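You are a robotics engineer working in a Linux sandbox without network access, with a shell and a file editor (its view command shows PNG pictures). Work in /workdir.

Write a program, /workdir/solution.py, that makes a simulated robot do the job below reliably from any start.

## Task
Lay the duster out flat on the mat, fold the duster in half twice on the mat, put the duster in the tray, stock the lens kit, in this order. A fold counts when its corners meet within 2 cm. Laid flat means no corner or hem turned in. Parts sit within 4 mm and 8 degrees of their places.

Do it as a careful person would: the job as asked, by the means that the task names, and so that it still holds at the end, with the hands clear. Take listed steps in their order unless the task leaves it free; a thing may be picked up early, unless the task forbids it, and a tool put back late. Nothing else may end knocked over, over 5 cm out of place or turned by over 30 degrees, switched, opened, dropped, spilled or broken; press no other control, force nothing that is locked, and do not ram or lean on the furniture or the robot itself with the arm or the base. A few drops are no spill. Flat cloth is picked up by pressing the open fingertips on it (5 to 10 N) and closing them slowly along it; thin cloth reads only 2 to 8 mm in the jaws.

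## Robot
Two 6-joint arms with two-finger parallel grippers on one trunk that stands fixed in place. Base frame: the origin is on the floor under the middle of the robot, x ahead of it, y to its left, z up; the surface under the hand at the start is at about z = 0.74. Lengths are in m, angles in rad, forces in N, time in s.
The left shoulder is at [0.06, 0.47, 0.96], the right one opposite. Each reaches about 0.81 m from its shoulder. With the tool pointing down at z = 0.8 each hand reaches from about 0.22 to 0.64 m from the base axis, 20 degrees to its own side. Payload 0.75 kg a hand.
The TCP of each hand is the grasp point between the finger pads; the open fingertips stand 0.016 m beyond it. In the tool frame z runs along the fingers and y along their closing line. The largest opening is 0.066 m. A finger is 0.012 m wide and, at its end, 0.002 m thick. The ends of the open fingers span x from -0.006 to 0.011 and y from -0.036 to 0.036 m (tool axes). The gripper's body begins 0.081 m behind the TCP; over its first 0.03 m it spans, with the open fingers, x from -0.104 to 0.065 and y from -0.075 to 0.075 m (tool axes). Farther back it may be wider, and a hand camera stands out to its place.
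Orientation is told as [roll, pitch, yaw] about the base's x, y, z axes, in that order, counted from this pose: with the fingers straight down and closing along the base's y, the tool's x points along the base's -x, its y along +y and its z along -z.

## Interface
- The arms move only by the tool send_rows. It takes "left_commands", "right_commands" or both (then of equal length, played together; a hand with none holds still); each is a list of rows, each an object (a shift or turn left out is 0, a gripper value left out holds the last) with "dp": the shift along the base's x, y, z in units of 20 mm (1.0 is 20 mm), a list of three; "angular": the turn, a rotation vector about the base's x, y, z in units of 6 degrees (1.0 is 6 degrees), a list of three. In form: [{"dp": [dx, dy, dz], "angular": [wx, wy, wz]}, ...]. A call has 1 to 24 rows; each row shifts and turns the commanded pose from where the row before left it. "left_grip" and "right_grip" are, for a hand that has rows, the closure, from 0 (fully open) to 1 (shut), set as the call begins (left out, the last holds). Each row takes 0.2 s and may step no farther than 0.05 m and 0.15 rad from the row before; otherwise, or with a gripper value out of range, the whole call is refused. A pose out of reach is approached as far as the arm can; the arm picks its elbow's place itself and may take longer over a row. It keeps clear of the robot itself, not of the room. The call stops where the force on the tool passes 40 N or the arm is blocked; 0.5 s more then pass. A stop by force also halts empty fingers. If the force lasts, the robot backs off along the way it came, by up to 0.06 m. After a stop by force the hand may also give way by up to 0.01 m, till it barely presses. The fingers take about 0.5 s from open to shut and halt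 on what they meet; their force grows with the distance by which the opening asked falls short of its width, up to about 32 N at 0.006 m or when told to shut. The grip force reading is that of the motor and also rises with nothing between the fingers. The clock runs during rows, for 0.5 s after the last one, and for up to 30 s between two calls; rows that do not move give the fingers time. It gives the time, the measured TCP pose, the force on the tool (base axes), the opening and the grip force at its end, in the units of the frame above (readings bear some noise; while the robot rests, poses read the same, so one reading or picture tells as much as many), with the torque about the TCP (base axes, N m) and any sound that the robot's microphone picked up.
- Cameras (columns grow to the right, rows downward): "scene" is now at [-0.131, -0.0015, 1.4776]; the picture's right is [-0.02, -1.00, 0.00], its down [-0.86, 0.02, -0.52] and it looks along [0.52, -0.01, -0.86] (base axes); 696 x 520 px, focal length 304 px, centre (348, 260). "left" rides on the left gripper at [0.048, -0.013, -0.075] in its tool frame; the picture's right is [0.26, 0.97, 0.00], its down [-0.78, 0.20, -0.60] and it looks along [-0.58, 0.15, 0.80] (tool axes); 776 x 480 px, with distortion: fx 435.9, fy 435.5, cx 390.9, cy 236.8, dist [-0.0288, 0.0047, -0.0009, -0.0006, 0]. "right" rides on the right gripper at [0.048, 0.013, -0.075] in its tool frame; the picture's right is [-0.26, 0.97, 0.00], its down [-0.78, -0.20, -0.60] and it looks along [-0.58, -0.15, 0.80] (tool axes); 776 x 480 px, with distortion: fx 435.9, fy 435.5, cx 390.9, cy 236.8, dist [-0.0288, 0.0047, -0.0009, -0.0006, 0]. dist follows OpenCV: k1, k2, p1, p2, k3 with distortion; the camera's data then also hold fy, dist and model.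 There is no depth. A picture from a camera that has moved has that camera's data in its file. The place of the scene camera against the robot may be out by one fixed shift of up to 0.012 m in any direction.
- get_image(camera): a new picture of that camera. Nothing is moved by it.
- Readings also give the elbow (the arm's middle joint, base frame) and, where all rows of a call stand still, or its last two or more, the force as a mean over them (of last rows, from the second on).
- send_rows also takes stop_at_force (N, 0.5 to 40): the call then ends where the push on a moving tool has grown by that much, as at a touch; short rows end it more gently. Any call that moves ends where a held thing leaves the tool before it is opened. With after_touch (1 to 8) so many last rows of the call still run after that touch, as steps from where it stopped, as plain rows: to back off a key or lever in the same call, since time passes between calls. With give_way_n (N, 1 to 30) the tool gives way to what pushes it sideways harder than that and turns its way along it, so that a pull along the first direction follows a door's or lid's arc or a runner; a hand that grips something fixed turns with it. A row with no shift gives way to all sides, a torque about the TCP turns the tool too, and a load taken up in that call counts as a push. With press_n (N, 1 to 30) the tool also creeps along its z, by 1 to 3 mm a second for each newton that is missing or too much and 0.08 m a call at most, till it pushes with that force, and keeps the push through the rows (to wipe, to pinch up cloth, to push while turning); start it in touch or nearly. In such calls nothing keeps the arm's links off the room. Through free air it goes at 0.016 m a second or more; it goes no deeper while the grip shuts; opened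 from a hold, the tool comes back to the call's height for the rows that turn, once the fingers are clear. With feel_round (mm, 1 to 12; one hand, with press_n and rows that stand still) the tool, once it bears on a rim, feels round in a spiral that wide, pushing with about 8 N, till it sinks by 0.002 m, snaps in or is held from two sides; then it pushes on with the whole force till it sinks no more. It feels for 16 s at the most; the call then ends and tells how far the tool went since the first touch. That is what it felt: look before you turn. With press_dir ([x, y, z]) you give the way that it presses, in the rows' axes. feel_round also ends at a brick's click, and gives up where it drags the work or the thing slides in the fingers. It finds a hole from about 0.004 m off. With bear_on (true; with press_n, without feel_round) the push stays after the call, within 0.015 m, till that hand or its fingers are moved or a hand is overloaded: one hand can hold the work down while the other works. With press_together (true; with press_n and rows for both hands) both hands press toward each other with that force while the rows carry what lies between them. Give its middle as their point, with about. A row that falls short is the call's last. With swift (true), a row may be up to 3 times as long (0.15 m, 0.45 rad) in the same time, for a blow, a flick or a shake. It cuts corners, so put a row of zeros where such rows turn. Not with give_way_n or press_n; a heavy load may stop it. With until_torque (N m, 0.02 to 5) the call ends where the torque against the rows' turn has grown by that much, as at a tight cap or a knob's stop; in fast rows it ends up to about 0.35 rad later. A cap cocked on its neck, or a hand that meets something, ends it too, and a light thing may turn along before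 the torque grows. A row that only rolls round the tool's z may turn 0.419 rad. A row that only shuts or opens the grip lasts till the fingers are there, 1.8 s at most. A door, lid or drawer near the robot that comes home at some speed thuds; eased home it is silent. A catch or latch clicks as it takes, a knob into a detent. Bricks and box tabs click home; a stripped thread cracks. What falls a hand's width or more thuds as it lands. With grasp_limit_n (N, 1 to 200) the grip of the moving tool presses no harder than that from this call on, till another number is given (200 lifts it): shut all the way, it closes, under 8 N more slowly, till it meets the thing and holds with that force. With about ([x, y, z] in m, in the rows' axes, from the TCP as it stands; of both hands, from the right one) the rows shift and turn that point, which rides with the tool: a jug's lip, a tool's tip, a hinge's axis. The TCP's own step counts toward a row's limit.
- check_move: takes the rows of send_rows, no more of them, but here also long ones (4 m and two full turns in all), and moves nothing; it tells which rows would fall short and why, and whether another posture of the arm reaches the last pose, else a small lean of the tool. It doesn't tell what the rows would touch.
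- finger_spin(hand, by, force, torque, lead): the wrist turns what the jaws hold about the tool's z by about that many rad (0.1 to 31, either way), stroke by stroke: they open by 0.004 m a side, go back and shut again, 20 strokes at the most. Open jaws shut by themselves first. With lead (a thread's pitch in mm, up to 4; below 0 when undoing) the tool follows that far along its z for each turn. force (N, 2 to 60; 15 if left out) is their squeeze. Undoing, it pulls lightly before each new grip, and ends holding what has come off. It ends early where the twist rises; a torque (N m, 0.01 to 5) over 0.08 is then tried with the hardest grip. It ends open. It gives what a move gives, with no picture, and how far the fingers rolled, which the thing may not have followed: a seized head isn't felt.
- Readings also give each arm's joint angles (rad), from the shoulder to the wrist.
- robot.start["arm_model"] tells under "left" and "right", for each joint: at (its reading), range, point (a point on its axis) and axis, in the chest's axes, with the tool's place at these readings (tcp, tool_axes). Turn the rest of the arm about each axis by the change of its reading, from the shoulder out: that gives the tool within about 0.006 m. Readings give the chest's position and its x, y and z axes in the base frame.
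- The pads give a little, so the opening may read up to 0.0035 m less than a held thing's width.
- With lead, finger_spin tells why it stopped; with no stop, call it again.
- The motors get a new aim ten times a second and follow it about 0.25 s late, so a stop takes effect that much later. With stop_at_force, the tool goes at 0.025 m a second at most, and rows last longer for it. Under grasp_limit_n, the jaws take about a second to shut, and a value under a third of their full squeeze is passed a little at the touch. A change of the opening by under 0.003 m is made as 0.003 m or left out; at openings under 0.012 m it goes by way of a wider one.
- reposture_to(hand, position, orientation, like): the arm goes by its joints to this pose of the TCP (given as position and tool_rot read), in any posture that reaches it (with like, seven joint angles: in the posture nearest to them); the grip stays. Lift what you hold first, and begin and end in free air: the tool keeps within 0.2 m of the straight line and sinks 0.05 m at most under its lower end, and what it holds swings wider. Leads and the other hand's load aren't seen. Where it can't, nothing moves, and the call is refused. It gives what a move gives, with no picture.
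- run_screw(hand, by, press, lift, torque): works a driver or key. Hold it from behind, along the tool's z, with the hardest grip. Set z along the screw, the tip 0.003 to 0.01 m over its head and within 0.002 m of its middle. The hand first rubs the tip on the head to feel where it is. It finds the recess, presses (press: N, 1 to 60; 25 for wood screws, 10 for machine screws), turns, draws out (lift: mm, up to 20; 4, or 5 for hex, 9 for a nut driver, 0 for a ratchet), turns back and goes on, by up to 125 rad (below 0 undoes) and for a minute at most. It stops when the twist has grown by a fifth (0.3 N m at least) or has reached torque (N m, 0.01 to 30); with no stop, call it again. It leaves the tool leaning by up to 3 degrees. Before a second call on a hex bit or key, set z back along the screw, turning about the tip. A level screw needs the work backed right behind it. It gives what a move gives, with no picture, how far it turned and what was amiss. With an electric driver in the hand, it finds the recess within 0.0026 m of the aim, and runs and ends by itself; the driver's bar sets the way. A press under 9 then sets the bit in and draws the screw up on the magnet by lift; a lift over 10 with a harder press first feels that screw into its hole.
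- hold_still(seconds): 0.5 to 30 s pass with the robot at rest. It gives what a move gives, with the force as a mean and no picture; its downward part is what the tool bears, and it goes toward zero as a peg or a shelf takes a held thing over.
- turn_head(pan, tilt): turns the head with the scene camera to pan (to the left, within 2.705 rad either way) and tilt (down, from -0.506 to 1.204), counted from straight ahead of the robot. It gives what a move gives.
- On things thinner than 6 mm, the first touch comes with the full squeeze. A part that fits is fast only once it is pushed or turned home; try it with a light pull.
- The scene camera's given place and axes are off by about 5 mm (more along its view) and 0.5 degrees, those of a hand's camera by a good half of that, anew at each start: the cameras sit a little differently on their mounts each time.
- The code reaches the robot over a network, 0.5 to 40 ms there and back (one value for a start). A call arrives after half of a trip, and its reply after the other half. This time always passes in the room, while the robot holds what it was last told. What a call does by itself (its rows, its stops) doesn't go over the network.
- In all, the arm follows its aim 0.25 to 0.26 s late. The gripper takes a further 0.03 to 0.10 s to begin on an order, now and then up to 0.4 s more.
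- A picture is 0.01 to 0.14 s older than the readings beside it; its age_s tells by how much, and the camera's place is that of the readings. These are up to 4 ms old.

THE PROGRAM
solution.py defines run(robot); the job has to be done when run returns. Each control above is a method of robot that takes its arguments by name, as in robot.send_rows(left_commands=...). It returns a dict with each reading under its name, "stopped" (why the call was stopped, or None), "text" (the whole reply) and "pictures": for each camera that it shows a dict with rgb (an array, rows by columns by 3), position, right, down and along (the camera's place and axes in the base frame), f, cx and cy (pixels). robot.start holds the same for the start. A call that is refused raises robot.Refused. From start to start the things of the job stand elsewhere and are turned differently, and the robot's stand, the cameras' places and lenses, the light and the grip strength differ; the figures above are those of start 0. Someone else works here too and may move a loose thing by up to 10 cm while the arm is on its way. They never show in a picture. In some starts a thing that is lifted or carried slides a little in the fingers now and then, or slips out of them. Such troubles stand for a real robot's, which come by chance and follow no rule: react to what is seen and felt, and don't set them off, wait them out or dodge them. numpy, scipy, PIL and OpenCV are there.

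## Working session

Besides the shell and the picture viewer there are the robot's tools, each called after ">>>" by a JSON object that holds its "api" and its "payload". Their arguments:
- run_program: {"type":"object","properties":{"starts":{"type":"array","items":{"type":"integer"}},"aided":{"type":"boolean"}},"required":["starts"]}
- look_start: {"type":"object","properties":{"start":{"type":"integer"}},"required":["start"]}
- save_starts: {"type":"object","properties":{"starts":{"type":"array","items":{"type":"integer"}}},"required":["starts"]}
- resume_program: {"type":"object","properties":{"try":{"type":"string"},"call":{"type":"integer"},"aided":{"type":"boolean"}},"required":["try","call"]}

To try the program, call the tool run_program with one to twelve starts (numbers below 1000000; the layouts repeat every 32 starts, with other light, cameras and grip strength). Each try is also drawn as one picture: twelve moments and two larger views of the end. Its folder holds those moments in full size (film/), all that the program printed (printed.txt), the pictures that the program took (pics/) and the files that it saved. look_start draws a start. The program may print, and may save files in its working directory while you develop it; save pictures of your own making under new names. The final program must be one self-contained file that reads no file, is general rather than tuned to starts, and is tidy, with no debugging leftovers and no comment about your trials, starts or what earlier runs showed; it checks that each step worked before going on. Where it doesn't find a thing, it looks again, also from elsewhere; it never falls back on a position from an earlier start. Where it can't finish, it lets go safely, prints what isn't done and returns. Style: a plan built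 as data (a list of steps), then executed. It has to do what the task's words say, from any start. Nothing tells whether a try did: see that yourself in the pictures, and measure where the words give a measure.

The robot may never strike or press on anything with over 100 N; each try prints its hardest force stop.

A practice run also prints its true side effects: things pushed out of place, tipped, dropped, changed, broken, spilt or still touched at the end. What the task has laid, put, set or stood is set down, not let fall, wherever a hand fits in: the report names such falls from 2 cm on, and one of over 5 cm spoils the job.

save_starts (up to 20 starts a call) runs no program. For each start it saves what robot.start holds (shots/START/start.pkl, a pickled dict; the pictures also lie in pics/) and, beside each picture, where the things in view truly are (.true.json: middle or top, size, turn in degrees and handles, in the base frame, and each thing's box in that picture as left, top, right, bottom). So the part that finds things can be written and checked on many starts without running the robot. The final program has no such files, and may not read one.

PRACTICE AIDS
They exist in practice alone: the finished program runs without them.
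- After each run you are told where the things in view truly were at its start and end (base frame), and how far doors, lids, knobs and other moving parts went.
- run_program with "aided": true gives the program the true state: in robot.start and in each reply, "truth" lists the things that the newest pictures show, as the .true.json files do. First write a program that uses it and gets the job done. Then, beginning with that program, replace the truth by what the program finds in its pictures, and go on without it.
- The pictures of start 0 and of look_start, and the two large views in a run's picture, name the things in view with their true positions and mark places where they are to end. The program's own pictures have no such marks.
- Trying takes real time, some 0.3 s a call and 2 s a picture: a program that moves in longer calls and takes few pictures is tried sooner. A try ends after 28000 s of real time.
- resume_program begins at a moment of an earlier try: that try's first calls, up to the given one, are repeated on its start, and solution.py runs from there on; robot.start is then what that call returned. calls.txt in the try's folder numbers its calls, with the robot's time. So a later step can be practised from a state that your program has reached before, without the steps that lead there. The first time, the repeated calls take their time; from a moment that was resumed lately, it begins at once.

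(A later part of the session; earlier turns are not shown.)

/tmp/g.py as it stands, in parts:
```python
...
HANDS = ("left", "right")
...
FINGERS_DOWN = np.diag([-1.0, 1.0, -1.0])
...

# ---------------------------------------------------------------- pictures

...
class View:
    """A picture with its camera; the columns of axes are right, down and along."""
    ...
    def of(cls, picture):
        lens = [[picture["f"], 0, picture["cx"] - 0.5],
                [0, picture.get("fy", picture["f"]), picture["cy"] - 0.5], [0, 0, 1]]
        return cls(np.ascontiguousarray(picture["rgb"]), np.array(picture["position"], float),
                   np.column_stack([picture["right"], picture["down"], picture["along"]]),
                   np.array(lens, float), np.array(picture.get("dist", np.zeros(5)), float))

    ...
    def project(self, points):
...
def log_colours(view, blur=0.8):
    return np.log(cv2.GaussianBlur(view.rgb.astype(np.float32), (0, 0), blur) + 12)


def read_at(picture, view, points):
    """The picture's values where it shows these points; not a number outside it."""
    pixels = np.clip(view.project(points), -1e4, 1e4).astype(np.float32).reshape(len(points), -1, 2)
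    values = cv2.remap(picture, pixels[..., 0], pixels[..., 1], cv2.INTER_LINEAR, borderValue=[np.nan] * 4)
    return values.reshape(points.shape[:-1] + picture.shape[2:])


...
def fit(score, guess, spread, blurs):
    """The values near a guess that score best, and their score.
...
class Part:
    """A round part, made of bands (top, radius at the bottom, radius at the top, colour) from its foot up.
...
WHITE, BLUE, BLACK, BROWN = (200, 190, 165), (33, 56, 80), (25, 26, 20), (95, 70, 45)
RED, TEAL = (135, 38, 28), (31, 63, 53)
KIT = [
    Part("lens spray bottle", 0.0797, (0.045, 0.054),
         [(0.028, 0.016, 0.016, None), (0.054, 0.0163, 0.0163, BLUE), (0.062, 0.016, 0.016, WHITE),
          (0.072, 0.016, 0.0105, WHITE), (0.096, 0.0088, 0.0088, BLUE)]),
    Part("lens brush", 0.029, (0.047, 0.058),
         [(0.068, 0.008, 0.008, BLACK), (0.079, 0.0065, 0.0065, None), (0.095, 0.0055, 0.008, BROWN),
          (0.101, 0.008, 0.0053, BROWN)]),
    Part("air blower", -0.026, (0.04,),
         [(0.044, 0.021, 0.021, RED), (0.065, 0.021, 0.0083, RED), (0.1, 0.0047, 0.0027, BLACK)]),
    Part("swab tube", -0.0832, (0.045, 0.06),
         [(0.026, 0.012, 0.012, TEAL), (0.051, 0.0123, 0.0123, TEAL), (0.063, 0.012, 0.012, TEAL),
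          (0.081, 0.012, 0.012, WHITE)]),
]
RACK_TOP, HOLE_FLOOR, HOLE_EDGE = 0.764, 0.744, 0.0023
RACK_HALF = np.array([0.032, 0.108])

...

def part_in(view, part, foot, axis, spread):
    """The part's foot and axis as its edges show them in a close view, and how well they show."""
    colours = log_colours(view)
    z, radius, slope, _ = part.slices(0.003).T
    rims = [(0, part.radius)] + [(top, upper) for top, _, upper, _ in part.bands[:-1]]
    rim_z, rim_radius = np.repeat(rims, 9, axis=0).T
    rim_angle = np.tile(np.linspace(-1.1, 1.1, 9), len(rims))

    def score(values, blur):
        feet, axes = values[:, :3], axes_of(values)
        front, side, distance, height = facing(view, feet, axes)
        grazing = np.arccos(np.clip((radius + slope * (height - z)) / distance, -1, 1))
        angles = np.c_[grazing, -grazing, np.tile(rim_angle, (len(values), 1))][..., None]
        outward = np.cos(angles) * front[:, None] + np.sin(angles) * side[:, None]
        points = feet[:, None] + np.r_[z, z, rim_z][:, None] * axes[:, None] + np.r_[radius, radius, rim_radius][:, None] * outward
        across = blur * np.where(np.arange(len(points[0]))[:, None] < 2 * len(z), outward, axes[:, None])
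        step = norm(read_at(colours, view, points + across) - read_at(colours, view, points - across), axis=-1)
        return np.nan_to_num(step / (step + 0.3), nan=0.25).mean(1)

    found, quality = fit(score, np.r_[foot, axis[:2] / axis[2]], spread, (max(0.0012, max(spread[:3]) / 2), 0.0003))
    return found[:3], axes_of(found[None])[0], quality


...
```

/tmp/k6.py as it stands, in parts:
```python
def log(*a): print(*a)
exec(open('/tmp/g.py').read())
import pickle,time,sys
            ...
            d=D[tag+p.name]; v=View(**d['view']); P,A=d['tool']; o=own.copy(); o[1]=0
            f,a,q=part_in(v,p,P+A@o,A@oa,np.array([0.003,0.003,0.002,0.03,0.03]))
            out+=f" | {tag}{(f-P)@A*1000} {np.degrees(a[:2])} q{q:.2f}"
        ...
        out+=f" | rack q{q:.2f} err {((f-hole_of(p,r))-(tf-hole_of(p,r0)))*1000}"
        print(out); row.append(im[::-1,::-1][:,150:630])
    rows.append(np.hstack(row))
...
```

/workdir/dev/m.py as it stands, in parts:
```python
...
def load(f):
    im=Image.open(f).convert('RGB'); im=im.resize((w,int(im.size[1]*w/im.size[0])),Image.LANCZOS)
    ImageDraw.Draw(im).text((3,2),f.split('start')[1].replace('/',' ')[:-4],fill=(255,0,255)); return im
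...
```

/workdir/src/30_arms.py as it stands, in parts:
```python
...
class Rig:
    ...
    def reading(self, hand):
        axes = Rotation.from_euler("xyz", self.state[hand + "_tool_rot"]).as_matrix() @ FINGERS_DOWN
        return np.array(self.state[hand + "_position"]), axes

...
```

View /workdir/pics/a.png

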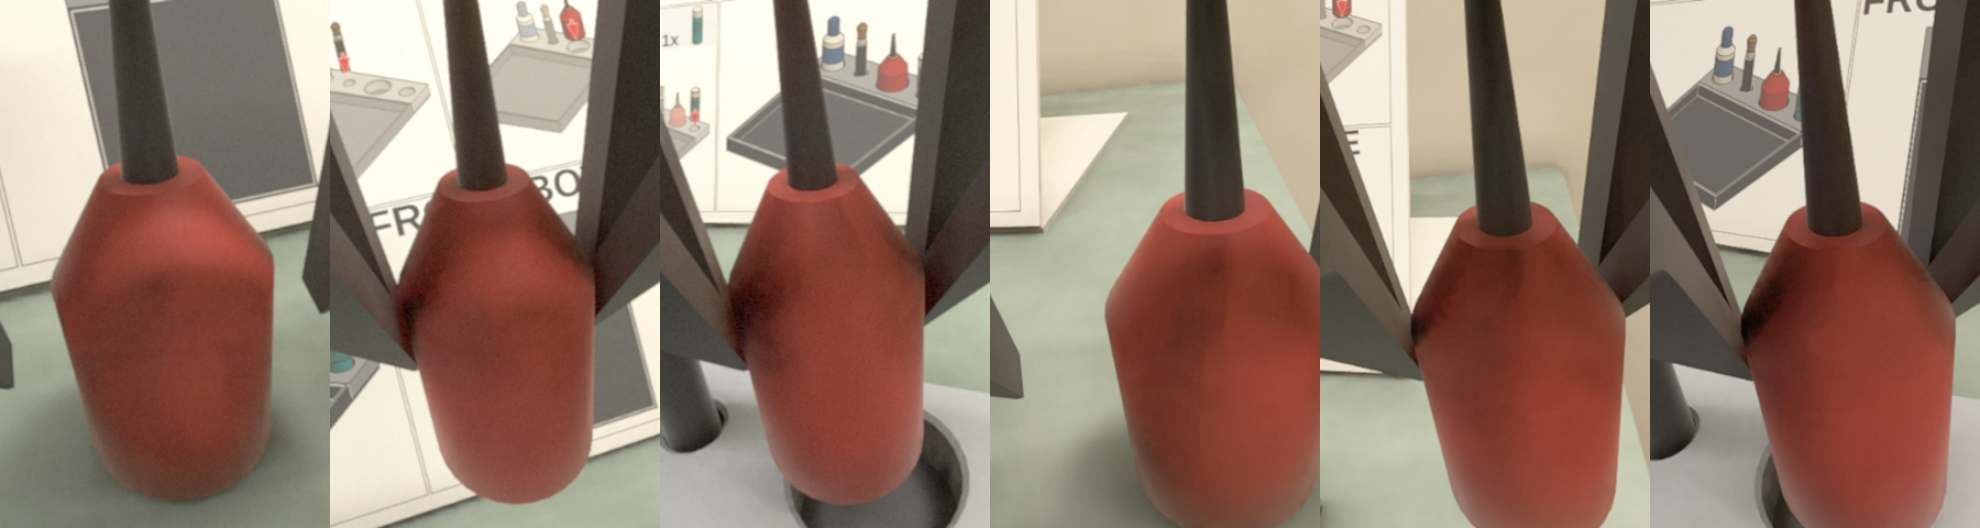

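```bash
cd /workdir; python3 - <<'E'
s=open('src/75_kitsight.py').read()
a=s.index('KIT = ['); b=s.index('RACK_TOP, HOLE')
s=s[:a]+'''KIT = [
    Part("lens spray bottle", 0.0797, (0.045, 0.054),
         [(0.0283, 0.016, 0.016, None), (0.054, 0.0164, 0.0164, BLUE), (0.0622, 0.016, 0.016, WHITE),
          (0.0716, 0.016, 0.009, WHITE), (0.095, 0.009, 0.009, BLUE)]),
    Part("lens brush", 0.029, (0.047, 0.058),
         [(0.0682, 0.008, 0.008, BLACK), (0.0785, 0.0066, 0.0066, None), (0.095, 0.0056, 0.008, BROWN),
          (0.1, 0.008, 0.0053, BROWN)]),
    Part("air blower", -0.026, (0.04,),
         [(0.045, 0.021, 0.021, RED), (0.0645, 0.021, 0.008, RED), (0.099, 0.0045, 0.0023, BLACK)]),
    Part("swab tube", -0.0832, (0.045, 0.06),
         [(0.0294, 0.012, 0.012, TEAL), (0.0514, 0.0123, 0.0123, TEAL), (0.0636, 0.012, 0.012, TEAL),
          (0.0782, 0.012, 0.012, WHITE), (0.08, 0.012, 0.0102, None)]),
]
'''+s[b:]
s=s.replace("def part_in(view, part, foot, axis, spread):","def part_in(view, part, foot, axis, spread, squeeze=1.0):")
s=s.replace("grazing = np.arccos(np.clip((radius + slope * (height - z)) / distance, -1, 1))","grazing = np.arccos(np.clip((radius + slope * (height - z)) / distance, -1, 1))")
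s=s.replace("+ np.sin(angles) * side[:, None]\n        points","+ squeeze * np.sin(angles) * side[:, None]\n        points")
open('src/75_kitsight.py','w').write(s)
s=open('/tmp/k6.py').read()
s=s.replace("np.array([0.003,0.003,0.002,0.03,0.03]))","np.array([0.003,0.003,0.002,0.03,0.03]),min(1,(d['width']+0.0013)/2/p.radius))")
s=s.replace("print(out);","print(out) if p.name[0] in 'as' else 0;")
open('/tmp/k6.py','w').write(s)
E
cat src/10_geometry.py src/20_pictures.py src/25_fitting.py src/75_kitsight.py > /tmp/g.py; python3 /tmp/k6.py
cat > /tmp/f1.py <<'E'
exec(open('/tmp/g.py').read())
import pickle
np.set_printoptions(precision=4,suppress=True)
out=[]
for h in HANDS:
    ims=[]
    for s in range(32):
        st=pickle.load(open(f'/workdir/shots/{s}/start.pkl','rb')); v=View.of(st['pictures'][h])
        A=Rotation.from_euler('xyz',st[h+'_tool_rot']).as_matrix()@FINGERS_DOWN; P=np.array(st[h+'_position'])
        if s<4: print(h,(v.position-P)@A,(A.T@v.axes)[:,2],v.lens[0,0],v.lens[:2,2])
        if s==2: one=v
        ims.append(v.rgb)
    im=(255*(one.rgb/255.)**0.6).astype(np.uint8).copy()
    for x in range(0,776,50): cv2.line(im,(x,0),(x,6),(255,0,0)); cv2.putText(im,str(x),(x,18),0,0.35,(255,0,0))
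    for y in range(0,480,50): cv2.line(im,(0,y),(6,y),(255,0,0)); cv2.putText(im,str(y),(8,y+4),0,0.35,(255,0,0))
    st=pickle.load(open(f'/workdir/shots/2/start.pkl','rb')); A=Rotation.from_euler('xyz',st[h+'_tool_rot']).as_matrix()@FINGERS_DOWN; P=np.array(st[h+'_position'])
    for y in (-0.033,0.033):
        for x in (-0.006,0.0,0.006,0.011): cv2.circle(im,tuple(one.project(P+A@[x,y,0.016]).round().astype(int).tolist()),2,(0,255,0),-1)
    out.append(cv2.resize(im,None,fx=1.28,fy=1.28))
cv2.imwrite('/workdir/pics/a.png',np.hstack(out)[...,::-1])
E
python3 /tmp/f1.py
```

```text
1 blower  at [-0.6  0.9  5. ] [0.1 0.2] q0.56 own [14.8  1.6 37.9] | held [15.4  1.1 38.8] [-3.2 -1.3] q0.58 | hover [15.5  1.  38. ] [-0.5 -0.1] q0.56 | rack q0.40 err [0.7 0.4 0.9]
1 tube    at [-2.1  0.6  4.7] [1.  0.3] q0.52 own [19.4  2.2 42.4] | held [16.7  1.4 39.8] [2.9 0.7] q0.58 | hover [17.1  1.1 39.8] [0.8 1. ] q0.54 | rack q0.28 err [-0.8 -0.8  1.3]
5 blower  at [-6.8 -3.3  1.3] [0.7 0. ] q0.60 own [22.9 -1.7 34.7] | held [24.6 -3.5 33.8] [1.7 0.5] q0.60 | hover [25.2 -2.9 34. ] [0.5 0.2] q0.59 | rack q0.35 err [-0.4 -0.3  0.8]
5 tube    at [-5.9 -3.4  2.2] [0.4 0.1] q0.54 own [23.4  0.3 42.1] | held [25.1 -2.1 40.7] [-3.7 -3.2] q0.56 | hover [24.8 -2.2 42.2] [ 1.2 -0.1] q0.60 | rack q0.40 err [-0.3  0.2  1.1]
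8 blower  at [9.  2.1 0.3] [ 0.3 -0.3] q0.57 own [ 6.1 -2.  40.5] | held [ 3.4 -2.8 38.4] [ 0.3 -0.3] q0.57 | hover [ 4.6 -2.7 38.4] [ 0.3 -0.8] q0.56 | rack q0.27 err [0.2 0.6 0.4]
8 tube    at [9.1 3.  1.7] [ 1.2 -0.4] q0.55 own [10.1 -0.6 48.7] | held [11.1 -2.5 49.7] [ 3.3 -0. ] q0.61 | hover [12.  -2.  48.8] [1.4 1.3] q0.54 | rack q0.15 err [-0.3  0.8  1.4]
12 blower  at [ 5.1 -1.1 -0.3] [0.8 0.3] q0.61 own [ 5.2 -1.7 46.3] | held [ 3.6  2.5 46.2] [3.3 1.4] q0.56 | hover [ 4.   2.5 45.5] [1.1 0.4] q0.53 | rack q0.35 err [ 0.9  0.2 -0.1]
12 tube    at [ 5.  -0.2  0.7] [0.5 0.3] q0.57 own [12.4 -3.4 61.3] | held [11.6  1.  60.9] [1.6 3.2] q0.61 | hover [12.1  0.5 60.4] [-0.8  2.8] q0.51 | rack q0.19 err [ 1.7 -0.4 -0.5]
14 blower  at [-4.4 -8.4 -0.7] [ 0.1 -0. ] q0.59 own [23.5 -7.5 40.4] | held [26.1 -1.2 39.8] [-1.1  1.5] q0.58 | hover [26.5 -1.1 38.4] [-0.7  1. ] q0.57 | rack q0.35 err [-1.  -0.1  1.3]
14 tube    at [-4.1 -6.9 -0.4] [-0.2  0.1] q0.53 own [28.2 -5.8 55.9] | held [28.3  0.  54.8] [1.1 0.7] q0.56 | hover [28.6 -0.2 55.2] [ 0.1 -0.1] q0.57 | rack q0.32 err [-0.5 -0.   1.4]
30 blower  at [-1.  -9.  -0.1] [0.4 0.1] q0.60 own [21.7 -7.  35.7] | held [21.6 -0.3 35.4] [0.9 0.5] q0.60 | hover [21.9 -0.5 36. ] [-0.4 -0.4] q0.59 | rack q0.38 err [0.4 0.1 1.5]
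30 tube    at [ -0.2 -10.6  -0.3] [0.4 0. ] q0.54 own [28.8 -8.4 58.4] | held [27.5 -1.5 57.2] [2.3 1.9] q0.55 | hover [27.4 -1.5 57.6] [0.1 0.6] q0.56 | rack q0.46 err [0.6 0.8 1.5]
0.0929415225982666
left [ 0.0476 -0.012  -0.0743] [-0.5768  0.1517  0.8027] 435.9 [390.4 236.3]
left [ 0.0472 -0.0134 -0.073 ] [-0.5764  0.1517  0.803 ] 435.9 [390.4 236.3]
left [ 0.0476 -0.0138 -0.0741] [-0.5759  0.1541  0.8028] 435.9 [390.4 236.3]
left [ 0.0488 -0.0136 -0.0743] [-0.576  0.153  0.803] 435.9 [390.4 236.3]
right [ 0.0487  0.0122 -0.0758] [-0.5767 -0.1542  0.8023] 435.9 [390.4 236.3]
right [ 0.0478  0.0137 -0.0756] [-0.5757 -0.1533  0.8033] 435.9 [390.4 236.3]
right [ 0.0488  0.0134 -0.0756] [-0.5763 -0.1528  0.8027] 435.9 [390.4 236.3]
right [ 0.0477  0.0132 -0.0756] [-0.5768 -0.1516  0.8027] 435.9 [390.4 236.3]
```

View /workdir/pics/a.png

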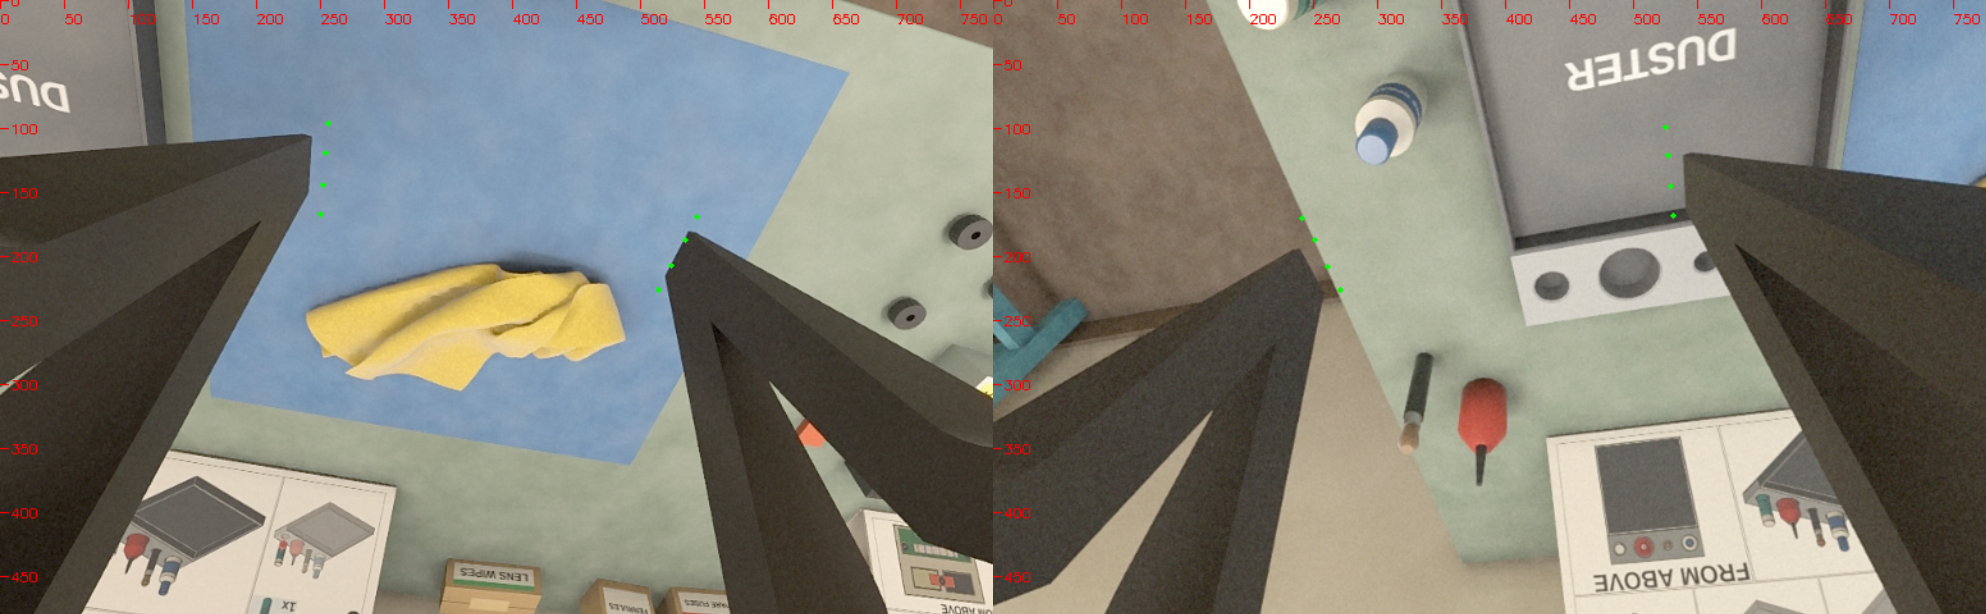

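```bash
cd /workdir; cat > /tmp/f2.py <<'E'
exec(open('/tmp/g.py').read())
import pickle
np.set_printoptions(precision=2,suppress=True,linewidth=200)
data=[]
for h in HANDS:
    for s in range(32):
        st=pickle.load(open(f'/workdir/shots/{s}/start.pkl','rb')); v=View.of(st['pictures'][h])
        A=Rotation.from_euler('xyz',st[h+'_tool_rot']).as_matrix()@FINGERS_DOWN; P=np.array(st[h+'_position'])
        v=View(v.rgb,(v.position-P)@A,A.T@v.axes,v.lens,v.distortion)
        data.append((h,s,v,log_colours(v).mean(2)))
# model: polyline D, A', A, B, C
def outline(m):
    x0,x1,y,z,cx,dx,dy=m
    P=np.array([(dx,dy,z-0.03),(x1,y+0.002,z),(x1,y,z),(x0,y,z),(cx,y,z-0.03)])
    segs=[(P[0],P[1],12),(P[2],P[3],10),(P[3],P[4],12)]
    pts=np.vstack([a+(b-a)*((np.arange(n)+0.5)/n)[:,None] for a,b,n in segs])
    out=np.vstack([np.tile(o,(n,1)) for o,(_,_,n) in zip([(1,0,0.6),(0,-1,0),(0,-1,0)],segs)])
    return np.vstack([pts,pts*[1,-1,1]]),np.vstack([out,out*[1,-1,1]])
def sc(v,L,pts,out,offs,blur):
    q=pts[None]-offs[:,None]
    st=read_at(L,v,q+blur*out)-read_at(L,v,q-blur*out)
    return np.nan_to_num(st/(np.abs(st)+0.3)).mean(1)
m=np.array([-0.006,0.006,0.033,0.016,-0.013,0.013,0.048])
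for it in range(4):
    pts,out=outline(m)
    R=[fit(lambda o,b:sc(v,L,pts,out,o,b),np.zeros(3),np.full(3,0.003),(0.003,0.0003)) for h,s,v,L in data]
    O=np.array([r[0] for r in R]); Q=np.array([r[1] for r in R]); good=Q>0.35
    print('model',m*1000,'Q',np.percentile(Q,[10,50,90]),good.sum(),'mean L',O[:32][good[:32]].mean(0)*1000,'R',O[32:][good[32:]].mean(0)*1000,'sd',O[good].std(0)*1000)
    from scipy.optimize import minimize
    def cost(x):
        mm=m.copy(); mm[[0,1,2,4,5,6]]+=x/1000; pts,out=outline(mm)
        return -np.mean([sc(v,L,pts,out,o[None],0.0008 if it<2 else 0.0004)[0] for (h,s,v,L),o,g in zip(data,O,good) if g or it==0])
    r=minimize(cost,np.zeros(6),method='Powell',options=dict(xtol=0.05,maxfev=400)); m[[0,1,2,4,5,6]]+=r.x/1000
print(m*1000); print((O*1000).round(1)[:8],Q[:8])
pts,out=outline(m); ims=[]
for i in (2,5,34,40):
    h,s,v,L=data[i]; im=(255*(v.rgb/255.)**0.6).astype(np.uint8).copy()
    for q in v.project(pts-O[i]): cv2.circle(im,tuple(q.round().astype(int).tolist()),1,(0,255,0),-1)
    ims.append(im)
cv2.imwrite('/workdir/pics/a.png',np.vstack([np.hstack(ims[:2]),np.hstack(ims[2:])])[...,::-1])
E
python3 /tmp/f2.py
```

```text
model [ -6.   6.  33.  16. -13.  13.  48.] Q [0.32 0.4  0.44] 53 mean L [-1.82  0.06  0.55] R [-1.84 -0.85  2.13] sd [3.02 1.88 4.41]
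model [-5.47  5.98 33.32 16.   -8.74 12.59 47.56] Q [0.48 0.57 0.62] 64 mean L [-1.74  0.37 -0.68] R [-1.45 -0.45 -0.23] sd [2.75 1.92 3.26]
model [-4.02  6.12 33.3  16.   -9.29 12.86 44.92] Q [0.52 0.63 0.68] 64 mean L [-1.71  0.37 -1.09] R [-1.48 -0.43 -0.53] sd [2.72 1.93 3.24]
model [-3.91  5.93 33.3  16.   -9.26 13.05 44.91] Q [0.52 0.64 0.69] 64 mean L [-1.68  0.37 -1.13] R [-1.47 -0.43 -0.56] sd [2.72 1.92 3.27]
[-3.87  5.94 33.3  16.   -9.24 13.04 44.98]
[[ 0.3 -1.  -1.8]
 [ 3.9 -0.9 -8.3]
 [-2.8  1.8  2.1]
 [-0.1  1.3 -1.7]
 [ 2.8  1.4  1. ]
 [ 1.8  0.9 -2. ]
 [ 3.  -2.7 -9.7]
 [ 0.3  2.8 -2.3]] [0.67 0.67 0.65 0.66 0.67 0.72 0.65 0.75]
```

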